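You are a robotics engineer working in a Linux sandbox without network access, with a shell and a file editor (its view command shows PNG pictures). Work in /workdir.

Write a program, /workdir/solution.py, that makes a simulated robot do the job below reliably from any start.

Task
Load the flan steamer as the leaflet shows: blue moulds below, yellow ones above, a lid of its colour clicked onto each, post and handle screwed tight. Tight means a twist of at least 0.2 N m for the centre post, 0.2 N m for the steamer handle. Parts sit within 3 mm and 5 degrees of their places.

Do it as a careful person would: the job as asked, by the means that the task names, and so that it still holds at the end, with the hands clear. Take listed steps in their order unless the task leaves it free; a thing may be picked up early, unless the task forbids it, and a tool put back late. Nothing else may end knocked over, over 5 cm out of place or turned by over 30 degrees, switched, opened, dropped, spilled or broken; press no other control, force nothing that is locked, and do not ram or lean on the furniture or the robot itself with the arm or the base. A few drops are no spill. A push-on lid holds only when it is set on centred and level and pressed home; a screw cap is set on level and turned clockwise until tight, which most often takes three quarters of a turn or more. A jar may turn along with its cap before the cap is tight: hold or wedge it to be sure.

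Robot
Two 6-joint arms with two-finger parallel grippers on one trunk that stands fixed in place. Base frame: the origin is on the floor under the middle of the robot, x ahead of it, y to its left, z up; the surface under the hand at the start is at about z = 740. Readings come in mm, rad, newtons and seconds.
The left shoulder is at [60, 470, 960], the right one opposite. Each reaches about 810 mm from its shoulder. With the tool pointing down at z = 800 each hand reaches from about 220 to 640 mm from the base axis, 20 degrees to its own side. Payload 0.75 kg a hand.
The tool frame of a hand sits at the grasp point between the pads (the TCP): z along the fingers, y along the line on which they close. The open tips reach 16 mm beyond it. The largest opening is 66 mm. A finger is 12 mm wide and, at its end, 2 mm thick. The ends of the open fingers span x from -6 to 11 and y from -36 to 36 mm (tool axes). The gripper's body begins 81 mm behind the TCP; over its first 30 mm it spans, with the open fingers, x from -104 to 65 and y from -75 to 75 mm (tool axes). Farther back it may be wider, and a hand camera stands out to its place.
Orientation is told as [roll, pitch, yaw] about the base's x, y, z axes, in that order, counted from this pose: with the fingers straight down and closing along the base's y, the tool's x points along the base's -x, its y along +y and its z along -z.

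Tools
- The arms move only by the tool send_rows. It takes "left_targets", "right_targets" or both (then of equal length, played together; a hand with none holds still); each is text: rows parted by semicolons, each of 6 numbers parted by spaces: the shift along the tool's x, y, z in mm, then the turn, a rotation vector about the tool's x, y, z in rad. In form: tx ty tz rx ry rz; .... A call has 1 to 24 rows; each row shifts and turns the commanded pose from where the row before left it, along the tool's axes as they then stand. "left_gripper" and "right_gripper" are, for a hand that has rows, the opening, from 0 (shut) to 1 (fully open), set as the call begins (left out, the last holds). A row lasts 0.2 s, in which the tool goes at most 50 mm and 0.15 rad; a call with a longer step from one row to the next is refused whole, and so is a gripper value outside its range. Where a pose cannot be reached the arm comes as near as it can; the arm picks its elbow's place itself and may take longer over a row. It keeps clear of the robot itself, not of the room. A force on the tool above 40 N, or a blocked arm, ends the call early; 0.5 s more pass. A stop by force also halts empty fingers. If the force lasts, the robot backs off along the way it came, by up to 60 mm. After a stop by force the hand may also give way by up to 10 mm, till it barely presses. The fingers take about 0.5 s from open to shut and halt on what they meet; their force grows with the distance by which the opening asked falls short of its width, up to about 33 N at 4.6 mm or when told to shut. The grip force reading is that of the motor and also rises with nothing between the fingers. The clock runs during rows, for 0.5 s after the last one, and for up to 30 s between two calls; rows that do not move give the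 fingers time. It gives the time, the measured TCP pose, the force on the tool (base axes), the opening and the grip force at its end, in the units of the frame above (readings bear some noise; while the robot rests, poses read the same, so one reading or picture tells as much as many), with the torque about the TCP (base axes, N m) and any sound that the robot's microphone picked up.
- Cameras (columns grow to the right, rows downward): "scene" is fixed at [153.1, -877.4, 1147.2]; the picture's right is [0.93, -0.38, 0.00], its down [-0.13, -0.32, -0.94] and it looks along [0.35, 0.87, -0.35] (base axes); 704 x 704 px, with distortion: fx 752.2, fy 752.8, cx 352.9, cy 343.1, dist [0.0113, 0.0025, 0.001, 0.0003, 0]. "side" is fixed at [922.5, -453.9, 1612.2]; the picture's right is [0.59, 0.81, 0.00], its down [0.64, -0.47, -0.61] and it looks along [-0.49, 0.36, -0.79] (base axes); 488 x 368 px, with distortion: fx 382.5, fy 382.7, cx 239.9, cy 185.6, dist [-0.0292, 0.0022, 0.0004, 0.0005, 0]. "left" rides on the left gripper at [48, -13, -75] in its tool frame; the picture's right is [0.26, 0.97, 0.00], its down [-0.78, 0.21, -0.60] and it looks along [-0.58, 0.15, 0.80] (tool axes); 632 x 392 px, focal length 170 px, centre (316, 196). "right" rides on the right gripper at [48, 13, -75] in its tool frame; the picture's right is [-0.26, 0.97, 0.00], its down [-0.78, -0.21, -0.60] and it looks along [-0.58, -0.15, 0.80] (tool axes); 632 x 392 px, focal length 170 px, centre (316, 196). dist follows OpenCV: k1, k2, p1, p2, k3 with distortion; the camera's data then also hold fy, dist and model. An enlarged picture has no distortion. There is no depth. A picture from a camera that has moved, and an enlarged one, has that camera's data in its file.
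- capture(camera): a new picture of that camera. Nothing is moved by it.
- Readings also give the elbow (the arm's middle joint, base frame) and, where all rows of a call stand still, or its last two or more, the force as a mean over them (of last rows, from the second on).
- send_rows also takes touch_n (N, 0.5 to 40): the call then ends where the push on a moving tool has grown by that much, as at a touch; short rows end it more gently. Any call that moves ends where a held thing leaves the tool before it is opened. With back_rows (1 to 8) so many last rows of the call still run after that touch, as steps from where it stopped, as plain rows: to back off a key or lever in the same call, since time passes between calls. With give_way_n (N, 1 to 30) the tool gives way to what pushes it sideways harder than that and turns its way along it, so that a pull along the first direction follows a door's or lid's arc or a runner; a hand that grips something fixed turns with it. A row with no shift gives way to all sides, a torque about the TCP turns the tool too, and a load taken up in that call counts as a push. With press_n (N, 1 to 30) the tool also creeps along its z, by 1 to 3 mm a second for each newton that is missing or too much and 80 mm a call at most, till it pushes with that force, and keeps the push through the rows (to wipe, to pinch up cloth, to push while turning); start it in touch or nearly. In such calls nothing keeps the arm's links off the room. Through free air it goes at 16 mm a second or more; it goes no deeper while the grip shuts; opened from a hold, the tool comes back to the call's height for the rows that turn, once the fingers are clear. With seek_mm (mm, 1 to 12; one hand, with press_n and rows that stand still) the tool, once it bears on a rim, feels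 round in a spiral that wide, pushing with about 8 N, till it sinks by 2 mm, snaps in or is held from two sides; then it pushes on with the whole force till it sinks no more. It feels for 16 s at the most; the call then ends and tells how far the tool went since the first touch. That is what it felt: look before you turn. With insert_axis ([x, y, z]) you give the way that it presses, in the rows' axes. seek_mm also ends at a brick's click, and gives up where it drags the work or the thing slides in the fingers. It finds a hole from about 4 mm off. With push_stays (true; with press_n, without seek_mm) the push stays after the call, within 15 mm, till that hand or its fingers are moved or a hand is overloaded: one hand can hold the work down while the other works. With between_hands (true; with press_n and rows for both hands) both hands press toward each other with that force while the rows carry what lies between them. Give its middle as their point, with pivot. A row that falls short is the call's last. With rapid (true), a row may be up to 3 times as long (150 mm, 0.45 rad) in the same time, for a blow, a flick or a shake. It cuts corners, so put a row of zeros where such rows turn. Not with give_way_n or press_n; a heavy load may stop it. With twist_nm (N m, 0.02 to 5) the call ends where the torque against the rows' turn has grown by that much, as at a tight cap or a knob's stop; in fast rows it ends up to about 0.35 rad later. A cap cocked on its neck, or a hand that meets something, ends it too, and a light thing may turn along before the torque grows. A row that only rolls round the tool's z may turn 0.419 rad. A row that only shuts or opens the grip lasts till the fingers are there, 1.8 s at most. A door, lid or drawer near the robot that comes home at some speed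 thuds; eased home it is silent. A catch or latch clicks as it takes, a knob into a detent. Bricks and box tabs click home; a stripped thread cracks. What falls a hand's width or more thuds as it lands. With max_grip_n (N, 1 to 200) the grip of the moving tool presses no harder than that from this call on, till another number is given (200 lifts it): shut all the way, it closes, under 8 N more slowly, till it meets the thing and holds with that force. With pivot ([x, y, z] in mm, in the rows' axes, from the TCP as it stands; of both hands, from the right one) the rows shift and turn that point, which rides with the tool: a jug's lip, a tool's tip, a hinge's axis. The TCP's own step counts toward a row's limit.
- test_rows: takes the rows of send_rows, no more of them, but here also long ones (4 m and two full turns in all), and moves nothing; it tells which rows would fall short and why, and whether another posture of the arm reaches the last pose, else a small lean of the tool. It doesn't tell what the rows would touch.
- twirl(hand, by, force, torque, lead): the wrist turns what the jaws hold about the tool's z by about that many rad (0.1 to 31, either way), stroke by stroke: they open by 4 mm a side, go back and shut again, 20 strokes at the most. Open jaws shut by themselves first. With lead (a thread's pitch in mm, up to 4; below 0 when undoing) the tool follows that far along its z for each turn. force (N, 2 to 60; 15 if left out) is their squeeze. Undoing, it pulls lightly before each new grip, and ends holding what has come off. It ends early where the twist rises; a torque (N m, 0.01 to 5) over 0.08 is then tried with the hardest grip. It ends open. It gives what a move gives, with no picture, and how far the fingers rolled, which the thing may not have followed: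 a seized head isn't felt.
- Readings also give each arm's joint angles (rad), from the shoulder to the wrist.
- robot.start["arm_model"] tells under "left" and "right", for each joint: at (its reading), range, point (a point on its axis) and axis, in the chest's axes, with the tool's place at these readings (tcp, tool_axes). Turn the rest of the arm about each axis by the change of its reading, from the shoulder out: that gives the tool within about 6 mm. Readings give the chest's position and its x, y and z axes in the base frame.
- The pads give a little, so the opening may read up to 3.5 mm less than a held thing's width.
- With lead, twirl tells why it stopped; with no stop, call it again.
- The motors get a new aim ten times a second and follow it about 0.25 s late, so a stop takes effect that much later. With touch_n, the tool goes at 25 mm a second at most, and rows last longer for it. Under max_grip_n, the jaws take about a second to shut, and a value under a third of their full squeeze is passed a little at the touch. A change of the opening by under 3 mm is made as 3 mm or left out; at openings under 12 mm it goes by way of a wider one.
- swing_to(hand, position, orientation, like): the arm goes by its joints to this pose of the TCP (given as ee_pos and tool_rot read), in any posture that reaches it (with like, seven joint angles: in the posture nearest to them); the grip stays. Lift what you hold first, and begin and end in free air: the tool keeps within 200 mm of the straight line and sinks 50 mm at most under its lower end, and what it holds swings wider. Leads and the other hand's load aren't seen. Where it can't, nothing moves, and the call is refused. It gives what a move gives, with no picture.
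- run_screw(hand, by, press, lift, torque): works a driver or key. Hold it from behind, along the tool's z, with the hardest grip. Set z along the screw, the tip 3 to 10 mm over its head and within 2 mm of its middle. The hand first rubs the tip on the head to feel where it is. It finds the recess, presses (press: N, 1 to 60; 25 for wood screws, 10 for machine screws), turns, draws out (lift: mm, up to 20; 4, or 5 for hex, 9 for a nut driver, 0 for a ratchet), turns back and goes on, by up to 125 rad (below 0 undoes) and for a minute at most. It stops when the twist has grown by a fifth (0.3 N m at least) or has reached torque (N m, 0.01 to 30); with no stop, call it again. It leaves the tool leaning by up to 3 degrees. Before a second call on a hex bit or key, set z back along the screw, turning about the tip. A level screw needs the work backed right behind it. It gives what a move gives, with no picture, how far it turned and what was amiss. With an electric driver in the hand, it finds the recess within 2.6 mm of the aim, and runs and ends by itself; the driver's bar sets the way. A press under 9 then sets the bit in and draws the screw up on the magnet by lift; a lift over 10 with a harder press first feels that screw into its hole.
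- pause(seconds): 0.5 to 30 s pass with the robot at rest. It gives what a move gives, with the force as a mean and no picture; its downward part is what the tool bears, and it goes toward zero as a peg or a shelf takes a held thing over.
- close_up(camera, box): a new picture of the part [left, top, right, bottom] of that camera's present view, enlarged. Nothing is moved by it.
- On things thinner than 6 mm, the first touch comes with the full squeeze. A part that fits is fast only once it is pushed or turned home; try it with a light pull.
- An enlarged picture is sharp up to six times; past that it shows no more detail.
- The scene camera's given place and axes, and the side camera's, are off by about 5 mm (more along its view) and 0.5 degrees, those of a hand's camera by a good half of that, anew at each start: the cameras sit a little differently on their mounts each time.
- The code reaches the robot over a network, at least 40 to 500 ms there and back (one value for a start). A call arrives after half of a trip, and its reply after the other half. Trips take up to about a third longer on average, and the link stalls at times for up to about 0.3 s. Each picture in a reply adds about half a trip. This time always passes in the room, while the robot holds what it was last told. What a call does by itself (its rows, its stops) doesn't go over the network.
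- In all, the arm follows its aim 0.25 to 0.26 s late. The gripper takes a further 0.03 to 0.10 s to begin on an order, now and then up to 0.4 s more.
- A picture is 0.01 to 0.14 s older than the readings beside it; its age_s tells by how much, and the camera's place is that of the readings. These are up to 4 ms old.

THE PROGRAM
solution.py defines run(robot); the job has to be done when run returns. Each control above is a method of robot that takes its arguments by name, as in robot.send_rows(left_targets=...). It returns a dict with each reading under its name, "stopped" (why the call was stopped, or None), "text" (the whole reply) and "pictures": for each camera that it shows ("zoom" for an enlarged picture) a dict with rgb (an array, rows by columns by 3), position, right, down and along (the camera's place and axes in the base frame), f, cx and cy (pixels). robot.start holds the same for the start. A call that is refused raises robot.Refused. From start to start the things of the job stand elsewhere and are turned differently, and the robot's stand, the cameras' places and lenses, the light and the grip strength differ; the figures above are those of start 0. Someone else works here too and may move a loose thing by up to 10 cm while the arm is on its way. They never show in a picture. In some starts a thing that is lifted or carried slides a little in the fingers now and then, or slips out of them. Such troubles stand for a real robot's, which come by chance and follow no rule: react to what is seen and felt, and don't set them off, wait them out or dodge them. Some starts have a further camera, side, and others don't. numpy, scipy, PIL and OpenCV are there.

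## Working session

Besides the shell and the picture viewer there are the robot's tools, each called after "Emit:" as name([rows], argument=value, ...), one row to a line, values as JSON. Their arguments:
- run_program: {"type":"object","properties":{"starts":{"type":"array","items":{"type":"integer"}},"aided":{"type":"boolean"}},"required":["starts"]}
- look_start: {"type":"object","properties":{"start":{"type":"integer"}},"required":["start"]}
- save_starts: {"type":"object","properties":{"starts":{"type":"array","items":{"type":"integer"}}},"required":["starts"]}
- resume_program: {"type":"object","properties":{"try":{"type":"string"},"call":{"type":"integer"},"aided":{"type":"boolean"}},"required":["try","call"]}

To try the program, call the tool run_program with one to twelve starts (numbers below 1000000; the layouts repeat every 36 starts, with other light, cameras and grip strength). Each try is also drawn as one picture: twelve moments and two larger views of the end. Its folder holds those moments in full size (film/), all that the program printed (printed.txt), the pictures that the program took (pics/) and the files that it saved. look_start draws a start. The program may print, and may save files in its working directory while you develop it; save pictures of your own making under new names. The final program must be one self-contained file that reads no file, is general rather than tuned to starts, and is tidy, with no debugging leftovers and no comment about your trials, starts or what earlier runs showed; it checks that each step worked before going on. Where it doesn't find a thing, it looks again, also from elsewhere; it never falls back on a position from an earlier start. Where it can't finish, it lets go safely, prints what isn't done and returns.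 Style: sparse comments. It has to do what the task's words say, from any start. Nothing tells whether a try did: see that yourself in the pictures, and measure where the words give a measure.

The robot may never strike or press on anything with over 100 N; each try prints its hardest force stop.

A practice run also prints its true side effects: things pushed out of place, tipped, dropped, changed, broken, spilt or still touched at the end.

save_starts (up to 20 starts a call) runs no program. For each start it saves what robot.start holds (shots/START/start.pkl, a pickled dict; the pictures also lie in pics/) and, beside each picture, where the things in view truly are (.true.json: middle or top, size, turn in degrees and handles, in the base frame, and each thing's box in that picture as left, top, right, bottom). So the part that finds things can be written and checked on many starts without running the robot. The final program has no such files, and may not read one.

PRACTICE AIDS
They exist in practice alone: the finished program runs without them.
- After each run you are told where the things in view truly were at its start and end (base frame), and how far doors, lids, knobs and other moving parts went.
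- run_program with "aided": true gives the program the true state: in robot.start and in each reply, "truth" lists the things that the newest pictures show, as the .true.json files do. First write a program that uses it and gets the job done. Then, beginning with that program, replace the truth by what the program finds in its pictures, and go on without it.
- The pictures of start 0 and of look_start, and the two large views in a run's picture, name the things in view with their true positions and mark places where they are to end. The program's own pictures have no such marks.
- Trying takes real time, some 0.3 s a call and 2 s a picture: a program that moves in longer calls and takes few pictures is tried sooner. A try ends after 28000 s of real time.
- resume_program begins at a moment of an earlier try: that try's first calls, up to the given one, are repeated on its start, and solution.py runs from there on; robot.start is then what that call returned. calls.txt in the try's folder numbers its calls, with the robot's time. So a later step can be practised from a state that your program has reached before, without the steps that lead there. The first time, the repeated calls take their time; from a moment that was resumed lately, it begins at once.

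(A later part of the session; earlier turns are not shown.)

```bash
cd /workdir/dev && cat p3_task.py
```

```text
# ---------------------------------------------------------------- the things on the table

class Kind:
    """A sort of part: where it is pinched, its width there, the opening for it, and how deep its seat takes it."""

    def __init__(self, name, shape, count, pinch=0.0, pad=TIP, width=0.0, gape=0.0, engage=0.0):
        self.name, self.shape, self.count = name, shape, count
        self.pinch, self.pad, self.width, self.gape, self.engage = pinch, np.array(pad), width, gape, engage


PAN_KIND, STAND_KIND = Kind("pan", PAN, 1), Kind("stand", STAND, 0)
RACK_KIND = Kind("rack", RACK, 2, 14, (2.5, 0, 8), 21, 38, STUD)
MOULD_KINDS = {c: Kind(c + " mould", MOULDS[c], 3, 40, (2.5, 0, 4), 55, 66, 6.5) for c in MOULDS}
LID_KINDS = {c: Kind(c + " lid", LIDS[c], 3, 21.5, (2.5, 0, 8.5), 15, 38, 4.7) for c in LIDS}
POST_KIND = Kind("post", POST, 1, 60, (0, 0, 6), 28, 48, 7)
HANDLE_KIND = Kind("handle", HANDLE, 1, 63, (0, 0, 6), 34, 54, 7)
SCREWS = (POST_KIND, HANDLE_KIND)
STAND_TOP, PEG_SPACING, THREAD, LID_REST, LID_HOME = TABLE + 14, 81.0, 4.0, 40.3, 39.0
ARM_SPAN = 755.0

# What gives each kind away in a wide picture: a hue, as a ring or disc at some height.
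SIGNS = [("grey", (0, 80), 4, [RACK_KIND]),
         ("yellow", (0, 30), 22, [MOULD_KINDS["yellow"], LID_KINDS["yellow"]]),
         ("blue", (0, 30), 20, [MOULD_KINDS["blue"], LID_KINDS["blue"]]),
         ("dark", (0, 18), 78, [HANDLE_KIND]), ("grey", (0, 16), 50, [POST_KIND])]
KINDS = list(dict.fromkeys(kind for *_, kinds in SIGNS for kind in kinds))


class Thing:
    """`floor` is the height at which it is known to stand level, `base` the part of the steamer that bears it."""

    def __init__(self, kind, pose, floor=None):
        self.kind, self.shape, self.pose, self.floor = kind, kind.shape, pose, floor
        self.base, self.held, self.tight = None, None, False
        self.aligned_with, self.trims = 0, 0

    @property
    def at(self):
        return self.pose[:3, 3]

    def level(self):
        return self.pose if self.floor is None else upright([*self.at[:2], self.floor], yaw_of(self.pose))

    def cloud(self, margin=0.0, pose=None):
        points = self.shape.outline
        spread = np.sign(points - [0, 0, self.shape.height / 2]) * UP + points * [1, 1, 0] / np.hypot(
            points[:, :1], points[:, 1:2])
        return apply(self.pose if pose is None else pose, points + margin * spread)

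    def pillars(self):
        """Upright columns (x, y, radius, top) that enclose the thing."""
        lean = lean_of(self.pose)
        if lean > 6 * DEG:
            points = self.cloud()
            return np.c_[points[:, :2], np.full(len(points), 7), points[:, 2]]
        circles = self.shape.circles[self.shape.circles[:, 2] > 3.95]
        centres = apply(self.pose, circles[:, [0, 1, 3]])
        columns = np.c_[centres[:, :2], np.maximum(circles[:, 2], 8), centres[:, 2] + circles[:, 2] * np.sin(lean)]
        if self.kind is PAN_KIND:
            columns = np.r_[columns, [[*apply(self.pose, (x, y, 0))[:2], 20, TABLE + 24]
                                      for x in (-15, 15) for y in (-98, 98)]]
        return columns


def pillars(things, floor=TABLE):
    return np.concatenate([[[0, 0, 1e4, floor]], *(t.pillars() for t in things)])


def headroom(points, columns, margin):
    """How far the points could sink before they meet a column that is within the margin of them."""
    aside = np.hypot(points[:, :1] - columns[:, 0], points[:, 1:2] - columns[:, 1]) - columns[:, 2]
    return np.where(aside < margin, points[:, 2:] - columns[:, 3], np.inf).min()


def swung(A, B, turn, part):
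    """The hand's axes on the way from A to B, turning about the vertical by `turn` in all."""
    return rot(UP * turn * part) @ blend(A, frame(R=rot(-UP * turn)) @ B, part)[:3, :3]


def at_depths(view, pose, rises):
    """The pose shifted along the line of sight, by these heights."""
    ray = view.pose[:3, 3] - pose[:3, 3]
    return [frame(ray / ray[2] * rise) @ pose for rise in rises]


class Bench:
    """What is known of the things on the table, and the looking and travelling between them."""

    def __init__(self, robot):
        self.robot = robot
        self.left, self.right = self.arms = Arm(robot, "left"), Arm(robot, "right")
        self.things, self.lost, self.parked, self.lookouts = [], {}, [], {}

    def all(self, kind):
        return [t for t in self.things if t.kind is kind]

    def loose(self, kind):
        return [t for t in self.all(kind) if t.base is None]

    def missing(self, kind):
        return len(self.all(kind)) < kind.count

    @property
    def pan(self):
        return self.all(PAN_KIND)[0]

    def nearest_arm(self, point):
        return min(self.arms, key=lambda arm: apart(arm.shoulder, point))

    def family(self, root):
        return [root] + [member for t in self.things if t.base is root for member in self.family(t)]

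    def around(self, point, *but, within=330):
        return [t for t in self.things if t not in but and apart(t.at, point) < within]

    def forget(self, thing):
        self.things.remove(thing)
        fall = max(headroom(thing.cloud(), pillars(self.things), -6), 0)
        self.lost[thing.kind] = apply(thing.pose, thing.shape.height / 2 * UP) - fall * UP

    # ---- travelling

    def travel(self, arm, goal, width=None, **options):
        """Takes the hand to the goal, over all that stands or might have been put in between."""
        for other in self.arms:
            if other is not arm and other not in self.parked:
                self.park(other)
        self.parked = [other for other in self.parked if other is not arm]
        self.cross(arm, goal, width, **options)

    def park(self, arm):
        self.cross(arm, frame((300, 540 * arm.side, TABLE + 270), tool_axes(0.3 * arm.side, 0)), FULL_WIDTH)
        self.parked.append(arm)

    def cross(self, arm, goal, width, **options):
        start, load = arm.hand, arm.load
        cloud = hand_cloud(max(arm.width, width or 0))
        cloud = np.r_[cloud, load.cloud(0, load.held)] if load else cloud
        columns = pillars([t for t in self.things if t is not load], TABLE + MOULD_HEIGHT - 2)
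        for course in self.courses(arm, goal):
            poses = [raised(pose, -pose[2, 3]) for pose in course]
            need = np.array([12 - headroom(np.r_[apply(pose, cloud), arm.forearm(pose)], columns, 18 if load else 28)
                             for pose in poses])
            if not load:
                need = np.maximum(need + 10, min(TABLE + 90, max(start[2, 3], goal[2, 3])))
            need = np.array([need[max(k - 2, 0):k + 3].max() for k in range(0, len(poses), 3)])
            need[[0, -1]] = np.maximum(need[[0, -1]], [start[2, 3], goal[2, 3]])
            need = np.minimum(np.maximum.accumulate(need), np.maximum.accumulate(need[::-1])[::-1])
            way = np.cumsum([0] + [apart(a[:3, 3], b[:3, 3]) for a, b in zip(poses[::3], poses[3::3])])
            need = (need - np.abs(way[:, None] - way)).max(1)
            for least in (0, TABLE + 130, TABLE + 220):
                heights = np.maximum(need, least)
                stops = [raised(pose, height) for pose, height in zip(poses[::3], heights)]
                stops = stops[int(heights[0] < start[2, 3] + 2):len(stops) - int(heights[-1] < goal[2, 3] + 2)] + [goal]
                if arm.path(stops, 48):
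                    return arm.move(*stops, pace=48, width=width, **options)
        raise Trouble(f"the {arm.name} hand has no way to {goal[:3, 3].round()}")

    @staticmethod
    def courses(arm, goal):
        """Ways to the goal as seen from above, with three poses to a row: straight, then by the joints."""
        start, end = arm.hand, arm.posture(goal)
        corners = [start[:2, 3], goal[:2, 3]]
        if apart(*corners) > 130:  # keep in front of the leaflet
            corners[1:1] = [(600, y) for x, y in corners if x > 610]
        corners = np.array(corners)
        marks = np.r_[0, np.cumsum(np.linalg.norm(np.diff(corners, axis=0), axis=1) + 1e-6)]
        pace, short = (32 if arm.load else 44), wrap(azimuth_of(goal) - azimuth_of(start))
        pitch = np.linalg.norm(rotvec(swung(start, goal, short, 0).T @ rot(-UP * short) @ goal[:3, :3]))
        for turn in (short, short - np.sign(short) * 2 * np.pi, None)[:2 + (end is not None)]:
            angle = np.abs(end - arm.q).max() if turn is None else np.hypot(turn, pitch)
            parts = np.linspace(0, 1, 3 * int(max(marks[-1] / pace, angle / 0.135) + 1) + 1)
            yield [frame([*(np.interp(part * marks[-1], marks, c) for c in corners.T), 0],
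                         arm.fk(arm.q + part * (end - arm.q) + arm.offsets)[:3, :3] if turn is None
                         else swung(start, goal, turn, part)) for part in parts]

    def look_from(self, arm, point, height, swing=0.0):
        """Brings the point on the table into the free part of the hand camera's view; tells if that was possible."""
        for tilt in np.array([12, 25, 0, 38, 50]) * DEG:
            R = tool_axes(arm.bearing(point) + swing, tilt)
            ray = R @ [-0.17, 0, 1]
            goal = frame([*point[:2], TABLE] + ray * height / ray[2] - R @ arm.mount[:3, 3], R)
            if arm.reaches(goal):
                self.travel(arm, goal, FULL_WIDTH)
                return True
        return False

    # ---- looking

    def fit(self, view, thing, guess, **options):
        others = [(t.shape, t.pose) for t in self.around(guess[:3, 3], thing, within=190)]
        return Fit(view, guess, alone(thing.shape), others, **options)

    def sight(self, arm, thing, search, learn=True):
        """Looks where exactly a loose thing stands; one that has gone is forgotten."""
        level, screw = thing.floor is not None, thing.kind in SCREWS
        spread = (6, 5, 0.1, 0.1) if not level else (6, 2, 0.005, 0.05) if screw else (6, 4, 0.015, 0.05)
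        fit = self.fit(arm.view(thing.cloud(search + 4, thing.level())), thing, thing.level(), spread=spread,
                       search=search, search_yaw=0.1 * (thing.kind is RACK_KIND and search > 10))
        show("sight " + thing.kind.name, fit)  #D
        if not fit.good(0.45 if screw else 0.55) or fit.share < 0.8 and fit.mismatch() > 0.4:
            self.forget(thing)
            raise Trouble(f"the {thing.kind.name} is not where it was")
        thing.pose = arm.calibrate(fit, thing.floor) @ fit.pose if learn and level and not screw else fit.pose

    def fit_family(self, view, root, search):
        """Fits the pan or a rack, with all that it bears."""
        members, rack = self.family(root), root.kind is RACK_KIND
        parts = [(t.shape, inv(root.pose) @ t.pose) for t in members]
        others = [(t.shape, t.pose) for t in self.around(root.at, *members, within=260)]
        fits = []
        for guess in ([root.pose] if search < 5 else []) + at_depths(view, root.level(), (0, -5, 5)):
            fits.append(Fit(view, guess, parts, others, (5, 4, 0.03, 0.04 if rack else 0.001), search, 0.07 * rack))
            if fits[-1].share > 0.78:
                break
        fit = max(fits, key=lambda f: f.share)
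        show("family %s %d" % (root.kind.name, len(fits)), fit)  #D
        return fit

    def sight_family(self, arm, view, root, search, learn=False):
        fit = self.fit_family(view, root, search)
        if fit.good(0.5, 40):
            self.carry_along(root, arm.calibrate(fit, root.floor) @ fit.pose if learn else fit.pose)
        elif search > 5 or fit.count > 40 and fit.share < 0.35:
            self.lookouts.pop(arm, None)
            raise Trouble("the steamer is not where it was")

    def carry_along(self, root, pose):
        members, change, shift = self.family(root), pose @ inv(root.pose), frame(pose[:3, 3] - root.at)
        for t in self.family(self.pan):
            t.pose = (change if t in members else shift) @ t.pose

    def sight_load(self, arm, view):
        """Looks how the load sits in the fingers."""
        thing = arm.load
        thing.pose = arm.hand @ thing.held
        fit = self.fit(view, thing, thing.pose, spread=(1.5, 1.2, 0.012, 0.03), search=2)
        if not fit.good(0.65):
            fits = [self.fit(view, thing, raised(thing.pose, -drop), spread=(3, 3, 0.08, 0.08), search=5)
                    for drop in (0, 4, 8)]
            fit = max(fits, key=lambda f: f.share) if max(f.share for f in fits) > fit.share + 0.12 else fit
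        show("held " + thing.kind.name, fit)  #D
        log("   slid", difference(inv(arm.hand) @ fit.pose, thing.held) * [1, 1, 1, 57, 57, 57], "w", arm.width)  #D
        if fit.good(0.5):
            thing.pose, thing.held = fit.pose, inv(arm.hand) @ fit.pose

    # ---- searching

    def survey(self):
        for arm in self.arms:
            arm.find_mount(self.robot.start["pictures"][arm.name])
            arm.sync()
        self.sweep([(550, 130, 320), (400, 250, 330), (370, 500, 320), (600, 520, 320), (450, -90, 340),
                    (370, -270, 320), (580, -330, 320)], KINDS)

    def sweep(self, spots, kinds, tipped=False):
        """Looks at these spots (x, y, height, swing) and then all over the table, until the kinds are complete."""
        grid = [(x, y, 300, swing) for swing in (0, 0.7) for y in (570, 340, 100, -120, -340) for x in (350, 640)]
        for k, (x, y, *manner) in enumerate(spots + grid):
            if not any(self.missing(kind) for kind in kinds):
                return
            arm = self.nearest_arm((x, y))
            self.tune(arm)
            if self.look_from(arm, (x, y), *manner):
                self.scan(arm, kinds, tipped, thorough=tipped or k >= len(spots))

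    def search(self, kind):
        x, y = self.lost.get(kind, (450, 0))[:2]
        spots = [(x, y, 260, 0), (x, y, 260, 0.9), (x, y, 260, -0.9), (x, y, 400, 0)]
        self.sweep(spots, [kind, HANDLE_KIND] if kind is POST_KIND else [kind], True)

    def scan(self, arm, wanted, tipped, thorough):
        """Takes a closer look at all that might be one of the missing things."""
        wide = arm.view()
        for hue, radii, height, kinds in SIGNS:
            tried, misses = [], 0
            while misses < 2 + thorough and any(k in wanted and self.missing(k) for k in kinds):
                if kinds == [POST_KIND] and (self.post_by_stand(arm) or not thorough):
                    break
                wide.pose = arm.hand @ arm.mount
                known = [t.cloud(7) for t in self.things if hue not in LIDS or t.kind in kinds]
                seeds = [seed for seed in wide.blobs(hue, radii, TABLE + height, known)
                         if apart(seed, self.nearest_arm(seed).shoulder) < ARM_SPAN + 45 * (kinds[0] in SCREWS)
                         and apart(seed, wide.pose[:3, 3]) < 330 + 150 * thorough]
                for spot in [self.lost[k] for k in kinds if k in self.lost and self.missing(k)]:
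                    seeds = sorted(seeds + [spot] * int(wide.sees(spot[None])[0]), key=lambda s: apart(s, spot) > 130)
                seeds = [seed for seed in seeds if all(apart(seed, other) > 25 for other in tried)]
                if not seeds:
                    break
                tried.append(seeds[0])
                misses += not self.examine(arm, seeds[0], kinds, tipped)

    def review(self, arm):
        """Looks whether a mould or a lid has come to lie near the hand since the table was last seen."""
        wide, point, count = arm.view(), arm.hand[:3, 3], len(self.things)
        for hue, radii, height, kinds in SIGNS[1:3]:
            for seed in wide.blobs(hue, radii, TABLE + height, [t.cloud(15) for t in self.things])[:3]:
                if apart(seed, point) < 170 and apart(seed, self.nearest_arm(seed).shoulder) < ARM_SPAN:
                    self.examine(arm, seed, kinds, False)
        if len(self.things) > count:
            raise Trouble(f"a {self.things[-1].kind.name} has been moved")

    def tune(self, arm):
        """Finds the pan, which tells how the hand really stands and ties the two arms' measures together."""
        middle = (450, 80) if self.missing(PAN_KIND) else self.pan.at
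        for swing, height in ((0, 330), (0.5, 300), (-0.5, 400), (0, 440)):
            if arm in self.lookouts:
                return
            if self.look_from(arm, middle, height, swing):
                for seed in arm.view().blobs("red", (86, 100), TABLE + 20, [])[:2]:
                    if self.find_pan(arm, seed):
                        break
        if arm not in self.lookouts:
            raise Trouble("the pan can't be found")

    def find_pan(self, arm, seed):
        view, at = arm.view(seed + block((-135, -135, 0), (135, 135, 0), 90)), seed
        others = [] if self.missing(PAN_KIND) else [(t.shape, t.pose) for t in self.family(self.pan)[1:]]
        for lean in (0.08, 0.03):
            shift = frame((at - self.pan.at) * [1, 1, 0]) if others else None
            fit = max((Fit(view, guess, alone(PAN), [(shape, shift @ pose) for shape, pose in others],
                           (15, 250 * lean, lean, 0.001), 400 * lean)
                       for guess in at_depths(view, upright([*at[:2], TABLE]), np.arange(-2, 3) * 100 * lean)),
                      key=lambda f: f.share)
            show("pan", fit)  #D
            if not fit.good(0.55, 80 if others else 200):
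                return False
            at = (arm.calibrate(fit, TABLE) @ fit.pose)[:3, 3]
            view.pose = arm.hand @ arm.mount
        heading = self.heading(view, at)
        log("heading", heading / DEG)  #D
        if self.missing(PAN_KIND):
            self.things.append(Thing(PAN_KIND, upright(at, heading), TABLE))
        elif apart(at, self.pan.at) < 25 and not others:
            log("shift", self.pan.at - at)  #D
            arm.shift((self.pan.at - at) * [1, 1, 0])
        else:
            self.carry_along(self.pan, upright(at, heading))
        self.lookouts[arm] = arm.hand, heading
        return True

    @staticmethod
    def heading(view, at):
        """The direction square to the pan's ears."""
        points = np.array([at + polar(r, a * DEG, 22) for r in (104, 107, 110) for a in range(360)])
        outside = np.isinf(view.cast(view.project(points), [(PAN, upright(at))])[0])
        red = (view.sample(view.tinted("red") - 0.5, points) * outside).reshape(6, 180).mean(0)
        score = sum(np.roll(red, k) * np.cos(k * np.pi / 30) for k in range(-24, 25))
        before, peak, after = np.roll(score, 1 - score.argmax())[:3]
        return wrap((score.argmax() - 90 + (after - before) / (4 * peak - 2 * before - 2 * after + 1e-9)) * DEG, np.pi)

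    def examine(self, arm, seed, kinds, tipped):
        reach = max(max(k.shape.radius, k.shape.height / 2) for k in kinds) + 38
        view = arm.view(seed + block((-reach, -reach, -15), (reach, reach, 25), 300))
        found = [self.recognise(view, Thing(kind, np.eye(4)), seed, tipped) for kind in kinds]
        score, fit, thing = max(found, key=lambda item: item[0])
        show("found %s %.2f" % (thing.kind.name, score), fit)  #D
        if score < (0.42 if thing.kind in SCREWS else 0.55):
            return False
        learn = thing.floor is not None and thing.kind not in SCREWS
        thing.pose = arm.calibrate(fit, thing.floor) @ fit.pose if learn else fit.pose
        self.things = [t for t in self.things if t not in self.loose(thing.kind) or apart(t.at, thing.at) > 35] + [thing]
        return True

    def recognise(self, view, thing, seed, tipped):
        """How well the thing explains what is seen toward the seed: standing, else in any pose of rest."""
        kind, eye = thing.kind, view.pose[:3, 3]
        ray = (seed - eye) / (seed[2] - eye[2])
        rate = lambda fit: (fit.share - fit.mismatch() / 2) * min(1, fit.count / 70)
        turn = 60 * DEG * (kind is RACK_KIND)
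        standing = []
        for floor in (STAND_TOP, TABLE)[kind not in SCREWS:1 + (tipped or kind not in SCREWS)]:
            middle = seed + ray * (floor + 0.75 * thing.shape.height - seed[2]) * (kind in SCREWS)
            fit = self.fit(view, thing, upright([*middle[:2], floor]), search=32, search_yaw=turn,
                           spread=(8, 3, 0.01, 0.1) if kind in SCREWS else (8, 5, 0.025, 0.1))
            standing.append((rate(fit), fit, floor))
        score, fit, thing.floor = max(standing, key=lambda item: item[0])
        if not tipped or score > 0.72 and lean_of(fit.pose) < 2 * DEG and abs(fit.pose[2, 3] - thing.floor) < 4:
            return score, fit, thing
        columns, centre = pillars(self.around(seed, within=260)), thing.shape.height / 2 * UP
        heights, fits = np.arange(TABLE, TABLE + 210, 4.0), []
        for lean in np.array((0, 12, 24) if turn else (0, 20, 40, 62, 86, 115, 145, 180)) * DEG:
            for direction in np.linspace(0, 2 * np.pi, max(int(18 * np.sin(lean)), 1), endpoint=False):
                R = rot(polar(lean, direction)) @ rot(UP * yaw_of(fit.pose))
                poses = [frame(seed + ray * (z - seed[2]) - R @ centre, R) for z in heights]
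                free = np.array([headroom(thing.cloud(0, pose), columns, -6) > -2 for pose in poses])
                fits += [self.fit(view, thing, poses[k + 1], spread=(8, 8, 0.2, 0.2), search=15)
                         for k in np.flatnonzero(free[1:] & ~free[:-1])[:3]]
        fits = [self.fit(view, thing, f.pose, spread=(8, 8, 0.2, 0.2), search=6, search_yaw=turn)
                for f in sorted(fits, key=rate)[-6:]]
        best = max(fits, key=rate, default=fit)
        if rate(best) > score + 0.05:
            score, fit, thing.floor = rate(best), best, None
        return score, fit, thing

    def post_by_stand(self, arm):
        """The post stands on the other peg of the wooden stand that bears the handle."""
        for handle in self.loose(HANDLE_KIND):
            if handle.floor != STAND_TOP or POST_KIND in self.lost and self.all(STAND_KIND):
                continue
            view = arm.view(handle.at + block((-120, -120, 0), (120, 120, 70), 300))
            angles, board = np.arange(0, 360, 2) * DEG, block((10, -20, 0), (100, 20, 0), 5)
            pine = view.tinted("pine") - 0.3
            scores = [view.sample(pine, apply(upright(handle.level()[:3, 3], a), board)).mean() for a in angles]
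            stand = upright(handle.level()[:3, 3] * [1, 1, 0] + TABLE * UP, angles[np.argmax(scores)])
            post = Thing(POST_KIND, upright(apply(stand, (PEG_SPACING, 0, STAND_TOP - TABLE))), STAND_TOP)
            fit = self.fit(view, post, post.pose, spread=(5, 2, 0.005, 0.1), search=12)
            show("post by stand %.2f" % max(scores), fit)  #D
            if max(scores) > 0.1:
                post.pose = fit.pose if fit.good(0.45) else post.pose
                self.things = [t for t in self.things if t.kind is not STAND_KIND] + [post, Thing(STAND_KIND, stand)]
                return True
        return False
```

```bash
cd /workdir/dev && head -c 29000 p4_job.py
```

```text
# ---------------------------------------------------------------- the job

TILTS = np.array([15, 10, 20, 5, 25, 0, 30, 35, 40, 45, 50, 55, -15, -25, -35, -45]) * DEG
TURNS = np.arange(72) * 5 * DEG
COSTS = (1.15, 2.0, 4.0, 12.0)
NUDGES = [np.zeros(3), *(polar(r, a) for r, n in ((1.8, 6), (3.6, 10)) for a in np.arange(n) * 2 * np.pi / n)]
STOREYS = (("blue", POST_KIND), ("yellow", HANDLE_KIND))
FULL_KIND = Kind("full steamer", Shape((AXIS, (86, 0, "steel", 86, 158, "steel", 63, 174, "steel", 0, 174))), 0)
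TIGHT = 0.36


def grasp_of(kind, tilt, turn=0.0):
    """The hand's pose in the frame of the thing that it pinches."""
    R = tool_axes(turn, tilt)
    return frame(kind.pinch * UP - R @ kind.pad, R)


def about(point, angle):
    return upright(point, angle) @ frame(-point)


class Seat:
    """A place for a thing: on a part of the steamer or, with no base, on the table."""

    def __init__(self, kind, base, at):
        self.kind, self.base, self.at = kind, base, np.array(at, float)

    def pose(self, turn=0.0):
        pose = (self.base.pose if self.base else np.eye(4)) @ upright(self.at, turn)
        on_stud = self.kind in (RACK_KIND, *SCREWS)
        return upright(pose[:3, 3], yaw_of(pose)) if on_stud else pose

    def root(self):
        """The rack or pan by which the seat is found."""
        thing = self.base
        while thing.kind not in (RACK_KIND, PAN_KIND):
            thing = thing.base
        return thing

    def surroundings(self, margin):
        root, spot = self.root(), self.pose()[:3, 3]
        points = apply(root.pose, block((-84, -84, 0), (84, 84, 0), 14))
        return points[(np.hypot(*(points - spot).T[:2]) < 72 + margin) & (np.hypot(*(points - root.at).T[:2]) < 85 + margin)]

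    def takes(self, pose, across=2.6, up=2.6, lean=5 * DEG):
        off = inv(self.pose()) @ pose
        return apart(off[:3, 3], (0, 0)) < across and abs(off[2, 3]) < up and lean_of(off) < lean


class Job(Bench):
    handle_ready = False

    # ---- planning

    def fits(self, arm, hand, thing, pose, base, margin):
        """Whether the open hand can come down to this pose, where it holds the thing, and rise again."""
        if arm.stretch(hand) > REACH:
            return False
        kind, there = thing.kind, Thing(thing.kind, pose)
        others = self.around(hand[:3, 3], thing, within=420)
        fingers = apply(hand, hand_cloud(kind.gape)[len(HAND_BODY):])
        body = np.r_[apply(hand, HAND_BODY), arm.forearm(hand)]
        in_room = (body @ [1, 0, -0.4] + 0.4 * TABLE < max(pose[0, 3] + 20, 650)).all()  # the leaflet leans back
        return (in_room and body[:, 1].max() < max(pose[1, 3] + 90, 700)
                and headroom(body, pillars([*others, there]), margin) > margin / 2
                and headroom(fingers, pillars(t for t in others if t is not base), margin / 3) > 0.5
                and arm.reaches(hand) and arm.reaches(raised(hand, thing.shape.height - kind.pinch + 48), REACH + 5))

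    def posture(self, arm, thing, pose, grasp, base=None):
        """The cost and the angle of the easiest turn of the grasp about the thing's axis."""
        hands = np.array([pose @ upright((0, 0, 0), turn) @ grasp for turn in TURNS])
        easy = tool_axes(arm.bearing(pose[:3, 3]), 15 * DEG)
        costs = np.arccos(np.clip(((hands[:, :3, :3] * easy).sum((1, 2)) - 1) / 2, -1, 1)) + 3 * np.abs(hands[:, 2, 1])
        order = [k for k in np.argsort(costs) if abs(hands[k, 2, 1]) < 0.22 and hands[k, 2, 2] < -0.5]
        for margin, extra in ((14, 0), (6, 1.0)):
            for k in order:
                if self.fits(arm, hands[k], thing, pose, base, margin):
                    return costs[k] + extra + max(arm.stretch(hands[k]) - 550, 0) / 150, TURNS[k]
        return np.inf, None

    def plan(self, thing, seats, most):
        """The best (arm, grasp, seat) that takes the thing straight to one of the seats below this cost, or None."""
        best = most, None
        for arm in self.arms:
            for tilt in TILTS:
                if abs(tilt - TILTS[0]) >= best[0]:
                    continue
                cost, turn = self.posture(arm, thing, thing.level(), grasp_of(thing.kind, tilt))
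                for seat in seats if cost < best[0] else ():
                    total = cost + self.posture(arm, thing, seat.pose(), grasp_of(thing.kind, tilt), seat.base)[0]
                    if total < best[0]:
                        best = total, (arm, grasp_of(thing.kind, tilt, turn), seat)
        return best[1]

    def handy(self, thing, pose):
        """Whether the arm that serves the pan can take the thing in this pose with ease, even past the full steamer."""
        self.things.append(Thing(FULL_KIND, self.pan.pose))
        arm = self.nearest_arm(self.pan.at)
        easy = all(any(self.posture(arm, thing, frame(polar(extra, arm.bearing(pose[:3, 3]))) @ pose,
                                    grasp_of(thing.kind, tilt * DEG))[0] < 0.8 for tilt in (15, 25, 35))
                   for extra in (20, 0))
        self.things.pop()
        return easy

    def spare_seats(self, thing):
        """Free and handy places on the table, the best first."""
        columns = pillars(t for t in self.things if t is not thing)[1:]
        spots = block((300, -200, TABLE), (600, 620, TABLE), 12)
        room = (np.linalg.norm(spots[:, None, :2] - columns[:, :2], axis=2) - columns[:, 2]).min(1) - thing.shape.radius
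        costs, tried = np.linalg.norm(spots[:, :2] - thing.at[:2], axis=1) + 15 * np.maximum(55 - room, 0), []
        for k in np.argsort(costs):
            if room[k] > 14 and all(apart(spots[k], spot) > 35 for spot in tried):
                tried.append(spots[k])
                if self.handy(thing, upright(spots[k])):
                    yield Seat(thing.kind, None, spots[k])

    # ---- moving a thing

    def take_hold(self, arm, thing, grasp, look):
        kind = thing.kind
        clear = thing.cloud()[:, 2].max() - apply(thing.pose @ grasp, TIP)[2] + 8
        self.travel(arm, raised(thing.level() @ grasp, clear + 30), kind.gape)
        look(30)
        if thing.base is None:
            self.review(arm)
        for _ in range(3):
            arm.move(raised(thing.pose @ grasp, clear), pace=20)
            look(6)
            if apart(apply(arm.hand, TIP), apply(thing.pose @ grasp, TIP)) < 2.5:
                break
        arm.move(thing.pose @ grasp, pace=20)

    def close(self, arm, thing):
        arm.grip(0, 2)
        log("gripped", thing.kind.name, arm.width, arm.reply[arm.name + "_gripper_force"])  #D
        if abs(arm.width - thing.kind.width) > 5:
            raise Trouble(f"the fingers missed the {thing.kind.name}")

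    def pick(self, arm, thing, grasp, learn=True):
        self.take_hold(arm, thing, grasp, lambda search: self.sight(arm, thing, search, learn))
        self.close(arm, thing)
        held = inv(arm.hand) @ thing.pose
        thing.held = frame((0, -apply(held, thing.kind.pinch * UP)[1], 0)) @ held
        arm.load, thing.floor = thing, None
        arm.move(raised(arm.hand, 25), pace=15)
        self.sight_load(arm, arm.view(thing.cloud(8, arm.hand @ thing.held)))

    def bring(self, arm, seat):
        """Takes the load to just above the seat; gives the function that tells the hand's pose for a height."""
        thing = arm.load
        turn = self.posture(arm, thing, seat.pose(), inv(thing.held), seat.base)[1]
        if turn is None:
            raise Trouble(f"the {thing.kind.name} can't be set down as it is held")
        goal = lambda height: raised(seat.pose(turn), height) @ inv(thing.held)
        self.travel(arm, goal(18 + thing.kind.engage if seat.base else 55), focus=thing.held[:3, 3])
        return goal

    def look_at_seat(self, arm, seat, search):
        thing, root = arm.load, seat.root()
        view = arm.view(np.r_[seat.surroundings(search), thing.cloud(5, arm.hand @ thing.held)])
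        self.sight_load(arm, view)
        if thing.kind is not RACK_KIND:
            self.sight_family(arm, view, root, search)
        elif search > 10:  # a rack hides its seat, so only a clear change counts
            fit = self.fit_family(view, root, search)
            if fit.good(0.6, 60) and apart(fit.pose[:3, 3], root.at) > 6:
                self.carry_along(root, fit.pose)
        log("   off", difference(thing.pose, seat.pose())[:5] * [1, 1, 1, 57, 57])  #D

    def insert(self, arm, seat):
        thing, engage = arm.load, arm.load.kind.engage
        goal = self.bring(arm, seat)
        self.look_at_seat(arm, seat, 30)
        for _ in range(4):
            arm.move(goal(engage + 4), pace=12, focus=thing.held[:3, 3])
            self.look_at_seat(arm, seat, 3)
            if seat.takes(thing.pose, 0.9, engage + 8, 2 * DEG):
                break
        for k, nudge in enumerate(NUDGES if thing.kind is RACK_KIND else NUDGES[:7]):
            if k:
                arm.move(raised(arm.hand, 3), frame(nudge) @ goal(engage + 3), pace=8, focus=thing.held[:3, 3])
            arm.move(frame(nudge) @ goal(max(engage - 8, -2)), pace=6, focus=thing.held[:3, 3], free=False)
            height = (arm.hand @ thing.held)[2, 3] - seat.pose()[2, 3]
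            log("   down", k, height, arm.reply[arm.name + "_wrist_force"])  #D
            if height < engage - 2.8:
                break
        else:
            raise Trouble(f"the {thing.kind.name} doesn't go into its place")
        if engage > 8:
            arm.move(frame(nudge) @ goal(-2), pace=8, focus=thing.held[:3, 3], free=False)
        self.look_at_seat(arm, seat, 3)
        if not seat.takes(thing.pose, 5, 3.2, 6 * DEG):
            raise Trouble(f"the {thing.kind.name} didn't come down into its place")

    def let_go(self, arm, thing):
        arm.load = None
        arm.grip(thing.kind.gape, 2)
        arm.move(raised(arm.hand, thing.shape.height - thing.kind.pinch + 40), pace=15)

    def set_aside(self, arm, seats):
        thing = arm.load
        for seat in seats:
            if self.posture(arm, thing, seat.pose(), inv(thing.held))[1] is not None:
                goal = self.bring(arm, seat)
                self.sight_load(arm, arm.view(thing.cloud(8, arm.hand @ thing.held)))
                self.review(arm)
                self.touch_down(arm, goal)
                thing.pose, thing.floor = arm.hand @ thing.held, TABLE
                return self.let_go(arm, thing)
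        self.touch_down(arm, lambda height, hand=arm.hand: raised(hand, height - headroom(
            thing.cloud(0, hand @ thing.held), pillars(t for t in self.things if t is not thing), 0)))
        thing.pose = arm.hand @ thing.held
        self.forget(thing)
        self.let_go(arm, thing)

    @staticmethod
    def touch_down(arm, goal):
        """Lowers the load in steps until the hand stays behind."""
        for height in (7, 1, -4, -9, -14):
            arm.move(goal(height), pace=12, focus=arm.load.held[:3, 3], free=height > 5)
            log("   touch", height, arm.hand[2, 3] - goal(0)[2, 3], arm.reply[arm.name + "_wrist_force"])  #D
            if height < 5 and arm.hand[2, 3] - goal(height)[2, 3] > 2.8:
                break

    def relay(self, thing, most):
        """Stands a thing where it can be taken better; tells whether there was a way to, below this cost."""
        for seat in self.spare_seats(thing):
            plan = self.plan(thing, [seat], most)
            if plan:
                arm, grasp, _ = plan
                log("RELAY", thing.kind.name, thing.at, arm.name, seat.at)  #D
                self.tune(arm)
                self.pick(arm, thing, grasp)
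                self.set_aside(arm, chain([seat], self.spare_seats(thing)))
                return True
        return False

    def bring_forward(self, handle):
        """The handle's stand may lie where the full steamer bars the way to it."""
        if not self.handy(handle, handle.level()):
            any(self.relay(handle, most) for most in COSTS)
        self.handle_ready = True

    # ---- the steps

    def mount(self, seats):
        """Puts one more loose thing into one of the seats."""
        kind = seats[0].kind
        for thing in self.loose(kind):
            for seat in seats:
                if seat.takes(thing.pose, 3.5, 3.5) and kind not in LID_KINDS.values():
                    return self.adopt(thing, seat)
        shoulder = self.nearest_arm(self.pan.at).shoulder
        thing = max(self.loose(kind), key=lambda t: apart(t.at, shoulder) + 1e4 * (t.floor is None))
        for most in COSTS:
            plan = lean_of(thing.level()) < 30 * DEG and self.plan(thing, seats, most)
            if plan:
                break
            if (thing.floor is None or not self.handy(thing, thing.level())) and self.relay(thing, most):
                return
        else:
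            self.forget(thing)
            raise Trouble(f"the {kind.name} can't be taken where it lies")
        arm, grasp, seat = plan
        log("MOUNT", kind.name, thing.at, arm.name, "tilt", np.arcsin(-grasp[2, 0]) / DEG, seat.at)  #D
        self.tune(arm)
        if kind is RACK_KIND:
            self.look_at_stud(arm, thing, grasp, seat)
        self.pick(arm, thing, grasp, learn=kind is not RACK_KIND)
        arm.snapped = False
        self.insert(arm, seat)
        if kind in LID_KINDS.values():
            self.click_on(arm, seat)
            return self.let_go(arm, thing)
        thing.pose = arm.hand @ thing.held
        self.let_go(arm, thing)
        self.check(arm, thing, seat)

    def look_at_stud(self, arm, rack, grasp, seat):
        """Looks with the empty hand from where it will hold the rack, which then hides the stud."""
        turn, root = self.posture(arm, rack, seat.pose(), grasp, seat.base)[1], seat.root()
        for height, search in ((STUD + 50, 30), (STUD + 10, 4)):
            self.travel(arm, raised(seat.pose(turn) @ grasp, height), FULL_WIDTH)
            self.sight_family(arm, arm.view(root.cloud(search + 5)), root, search, learn=True)

    def click_on(self, arm, seat):
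        """Presses the held lid until it clicks."""
        lid = arm.load
        for attempt in range(3):
            if attempt:
                self.insert(arm, seat)
            before = arm.hand
            try:
                for force in (8, 15, 21, 26, 30, 33):
                    if not arm.snapped:
                        arm.push(-force * UP, lid.kind.pad)
                        log("   press", force, arm.hand[:3, 3] - before[:3, 3], arm.reply[arm.name + "_wrist_force"], arm.snapped)  #D
            except Stopped:
                arm.sync()
                arm.move(before, pace=8, free=False)
            finally:
                if arm.snapped:
                    arm.load = None
                    self.adopt(lid, seat)
            arm.push(-2 * UP, lid.kind.pad)
            if arm.snapped:
                return self.adopt(lid, seat)
        raise Trouble(f"the {lid.kind.name} didn't click")

    def check(self, arm, thing, seat):
        """Looks whether the thing that was let go sits in its seat."""
        view, rack = arm.view(np.r_[seat.surroundings(12), thing.cloud(5)]), thing.kind is RACK_KIND
        if not rack:
            self.sight_family(arm, view, seat.root(), 4)
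        guess = seat.pose(yaw_of(thing.pose) - yaw_of(seat.pose()))
        spread = (2, 1.5, 0.008, 0.03) if thing.kind in SCREWS else (3, 3, 0.03, 0.03)
        fit = self.fit(view, thing, guess, spread=spread, search=4, search_yaw=0.1 * rack)
        show("check " + thing.kind.name, fit)  #D
        log("   placed", difference(fit.pose, guess) * [1, 1, 1, 57, 57, 57])  #D
        if not (fit.good(0.4 if thing.kind in SCREWS else 0.55) and seat.takes(fit.pose, 4 + 2 * rack, 4, 6 * DEG)):
            self.forget(thing)
            raise Trouble(f"the {thing.kind.name} doesn't sit in its place")
        thing.pose = fit.pose
        self.adopt(thing, seat)

    @staticmethod
    def adopt(thing, seat):
        """Counts the thing as a part of the steamer; a mould has some play in its ring."""
        pose = seat.pose(yaw_of(thing.pose) - yaw_of(seat.pose()))
        play = (thing.at - pose[:3, 3]) * [1, 1, 0] * (thing.kind in MOULD_KINDS.values())
        sunk = (LID_REST - LID_HOME) * UP * (thing.kind in LID_KINDS.values())
        thing.pose = frame(play / max(np.linalg.norm(play) / 1.3, 1) - sunk) @ pose
        thing.base, thing.floor = seat.base, None
        if thing.kind is RACK_KIND:
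            thing.floor = TABLE + BOSS + (HUB + POST_HEAD) * (seat.base.kind is POST_KIND)

    def stroke(self, thing, least):
        """An arm and a tilt with which the thing can be turned about its axis, and half the angle of a stroke."""
        pose = upright(thing.at)
        for half in [h for h in (2.75, 1.4, 1.0, 0.7, 0.5, 0.3) if h >= least or h == 0.3]:
            for tilt in np.array([0] if half > 2 else [5, 10, 15, 20, 25, 30, 35]) * DEG:
                for arm in sorted(self.arms, key=lambda arm: apart(arm.shoulder, thing.at)):
                    hands = [pose @ grasp_of(thing.kind, tilt, arm.bearing(thing.at) + part * half)
                             for part in (1, -1, 0.5, -0.5, 0)]
                    if all(self.fits(arm, hand, thing, pose, thing.base, 6) for hand in hands):
                        return arm, tilt, half
        raise Trouble(f"no hand can turn the {thing.kind.name}")

    def swing(self, arm, axis, angle, width=None, **options):
        """Turns the hand about an upright axis, anticlockwise."""
        n = int(abs(angle) / 0.135) + 1
        poses = [about(axis, angle * (k + 1) / n) @ arm.hand for k in range(n)]
        arm.move(*poses, width=width, free=width is not None, **options)

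    def align(self, rack):
        """Turns the rack on its stud, by its hub or by a lid's knob, to stand to the pan's ears as the leaflet shows."""
        arm = self.nearest_arm(rack.at)
        self.tune(arm)
        lookout, heading = self.lookouts[arm]
        self.travel(arm, lookout, FULL_WIDTH)
        self.sight_family(arm, arm.view(rack.cloud(25)), rack, 20)
        angle, members = wrap(heading - yaw_of(rack.pose), 120 * DEG), self.family(rack)
        log("ALIGN", angle / DEG, rack.trims)  #D
        if abs(angle) < min(1.8 + 0.8 * rack.trims, 4) * DEG:
            rack.aligned_with, rack.trims = len(members), 0
            return
        rack.trims += 1
        if rack.trims > 6:
            raise Trouble("the rack can't be turned into its place")
        knobs = [t for t in members if t.kind in LID_KINDS.values()]
        if knobs:
            thing = min(knobs, key=lambda t: apart(t.at, arm.shoulder))
            tilt, (_, turn) = min(((tilt, self.posture(arm, thing, thing.pose, grasp_of(thing.kind, tilt), thing.base))
                                   for tilt in TILTS[:8]), key=lambda option: option[1][0])
            if turn is None:
                raise Trouble("no hand can turn the rack")
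            angle = np.clip(angle, -0.3, 0.3)
        else:
            thing, (arm, tilt, half) = rack, self.stroke(rack, 0.5)
            angle = np.clip(angle, -2 * half, 2 * half)
            turn = arm.bearing(rack.at) - angle / 2 - yaw_of(rack.pose)
        look = lambda search: self.sight_family(arm, arm.view(rack.cloud(search + 5)), rack, search)
        self.take_hold(arm, thing, grasp_of(thing.kind, tilt, turn), look)
        goal = yaw_of(rack.pose) + angle
        self.close(arm, thing)
        for _ in range(4):
            self.swing(arm, rack.at, angle)
            self.carry_along(rack, about(rack.at, angle * (abs(angle) > 0.07)) @ rack.pose)
            look(4)
            angle = wrap(goal - yaw_of(rack.pose))
            log("   left to turn", angle / DEG)  #D
            if abs(angle) < 0.9 * DEG:
                break
        self.let_go(arm, thing)

    def tighten(self, screw):
        """Runs the post or the handle down its thread stroke by stroke, then twists it tight in small steps."""
        rack, kind = screw.base, screw.kind
        screw.pose = upright(apply(rack.pose, HUB * UP), yaw_of(screw.pose))
        arm, tilt, half = self.stroke(screw, 0)
        log("TIGHTEN", arm.name, tilt / DEG, half)  #D
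        self.tune(arm)

        def look(search):
            self.sight_family(arm, arm.view(np.r_[rack.cloud(search), screw.cloud(5)]), rack, search)
            screw.pose = upright(screw.at, yaw_of(screw.pose))

        def turn_to(spin, width=None, **options):
            """Spin counts anticlockwise from the arm's own bearing."""
            if tilt == 0:
                return arm.roll(arm.side * arm.q[5] - spin, width, **options)
            now = wrap(azimuth_of(arm.hand) - arm.bearing(screw.at))
            poses = [upright(screw.at) @ grasp_of(kind, tilt, arm.bearing(screw.at) + s)
                     for s in np.linspace(now, spin, int(abs(spin - now) / 0.135) + 2)[1:]]
            arm.move(*poses, width=width, free=width is not None, **options)

        self.take_hold(arm, screw, grasp_of(kind, tilt, arm.bearing(screw.at) - yaw_of(screw.pose)), look)
        gape, turned = kind.width + 13, 0.0
        while turned < 45:
            turn_to(half, gape)
            self.close(arm, screw)
            turn_to(-half, twist_nm=0.15)
            stopped, turned = arm.reply["stopped"], turned + 2 * half
            log("   stroke", turned, arm.q[5], arm.reply[arm.name + "_ft_torque"], arm.hand[:3, 3] - screw.at, stopped)  #D
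            arm.grip(gape)
            if stopped:
                arm.sync()
                turn_to(min(half, 0.5), gape)
                self.close(arm, screw)
                twists = []
                while len(twists) < 10 and not screw.tight:
                    if tilt == 0:
                        arm.roll(0.045)
                    else:
                        self.swing(arm, screw.at, -0.045)
                    twists.append(arm.reply[arm.name + "_ft_torque"][2])
                    screw.tight = len(twists) > 1 and min(twists[-2:]) >= TIGHT
                log("   twists", twists)  #D
                arm.grip(gape)
                if screw.tight:
                    break
        self.let_go(arm, screw)
        if not screw.tight:
            raise Trouble(f"the {kind.name} doesn't get tight")

    def sitter(self, seat):
        return next((t for t in self.all(seat.kind) if t.base is seat.base
                     and apart(t.at, seat.pose()[:3, 3]) < 20), None)

    def to_do(self):
        """The first step of the leaflet that is not done: its words, and the call that takes it."""
        base, height = self.pan, BOSS
        for colour, screw_kind in STOREYS:
            seats = [Seat(RACK_KIND, base, height * UP)]
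            rack = self.sitter(seats[0])
            if rack:
                seats = [Seat(MOULD_KINDS[colour], rack, ring) for ring in RINGS]
                if all(map(self.sitter, seats)):
                    seats = [Seat(LID_KINDS[colour], self.sitter(seat), LID_REST * UP) for seat in seats]
                if all(map(self.sitter, seats)):
                    seats = [Seat(screw_kind, rack, (HUB + THREAD) * UP)]
                if rack.aligned_with < len(self.family(rack)) in (1, 7):
                    return "turning the rack", self.align, rack
            free = [seat for seat in seats if not self.sitter(seat)]
            if free:
                return f"setting a {free[0].kind.name} in its place", self.mount, free
            base, height = self.sitter(seats[0]), POST_HEAD
            if not base.tight:
                return f"tightening the {screw_kind.name}", self.tighten, base
            if not self.handle_ready and self.loose(HANDLE_KIND):
                return "bringing the handle within reach", self.bring_forward, self.loose(HANDLE_KIND)[0]
        return None

    def recover(self):
        """Frees the hands after a step that went wrong; a load is stood on the table."""
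        for arm in self.arms:
            if arm in self.parked:
                continue
            thing = arm.load
            if thing and arm.width < 0.6 * thing.kind.width:
                thing.pose, arm.load = arm.hand @ thing.held, None
                self.forget(thing)
            if not arm.load and arm.width > 6:
                arm.grip(arm.width + 14, 2)
            if arm.path([raised(arm.hand, 45)], 15):
                arm.sync()
                if arm.hand[2, 3] < TABLE + 200:
                    arm.move(raised(arm.hand, 45), pace=15)
            else:
                arm.untwist()
            if arm.load:
                self.sight_load(arm, arm.view(thing.cloud(12, arm.hand @ thing.held)))
                self.set_aside(arm, self.spare_seats(thing))

    def work(self):
        """Gives None when all is done, else the step at which it gave up."""
        words, setbacks, upset, sought = "finding the parts", 0, False, []
        while setbacks < 25:
            try:
                if upset:
                    self.recover()
                    upset = False
                if self.missing(PAN_KIND):
                    self.survey()
                for kind in KINDS:
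                    if self.missing(kind) and kind not in sought:
                        self.search(kind)
                    sought = [k for k in {*sought, kind} if self.missing(k)]
                mark(self, words)  #D
                if not self.to_do():
                    return None
                words, step, subject = self.to_do()
                if step == self.mount and not self.loose(subject[0].kind):
                    return f"{words} (none was found)"
                step(subject)
            except (Trouble, self.robot.Refused) as trouble:
                print(f"While {words}: {trouble}.")
                log("TROUBLE", trouble)  #D
                setbacks, upset = setbacks + 1, True
        return words

    def withdraw(self):
        """Takes both hands clear; a load that is left is set down first."""
        for attempt in range(3):
            try:
                if attempt or any(arm.load for arm in self.arms):
                    self.recover()
                for arm in self.arms:
                    if arm not in self.parked:
                        self.park(arm)
                return
            except (Trouble, self.robot.Refused) as trouble:
                print(f"While withdrawing: {trouble}.")


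def run(robot):
    job = Job(robot)
    undone = job.work()
    job.withdraw()
    print(f"Not done: {undone}, and all that follows." if undone else "The steamer is loaded.")
```

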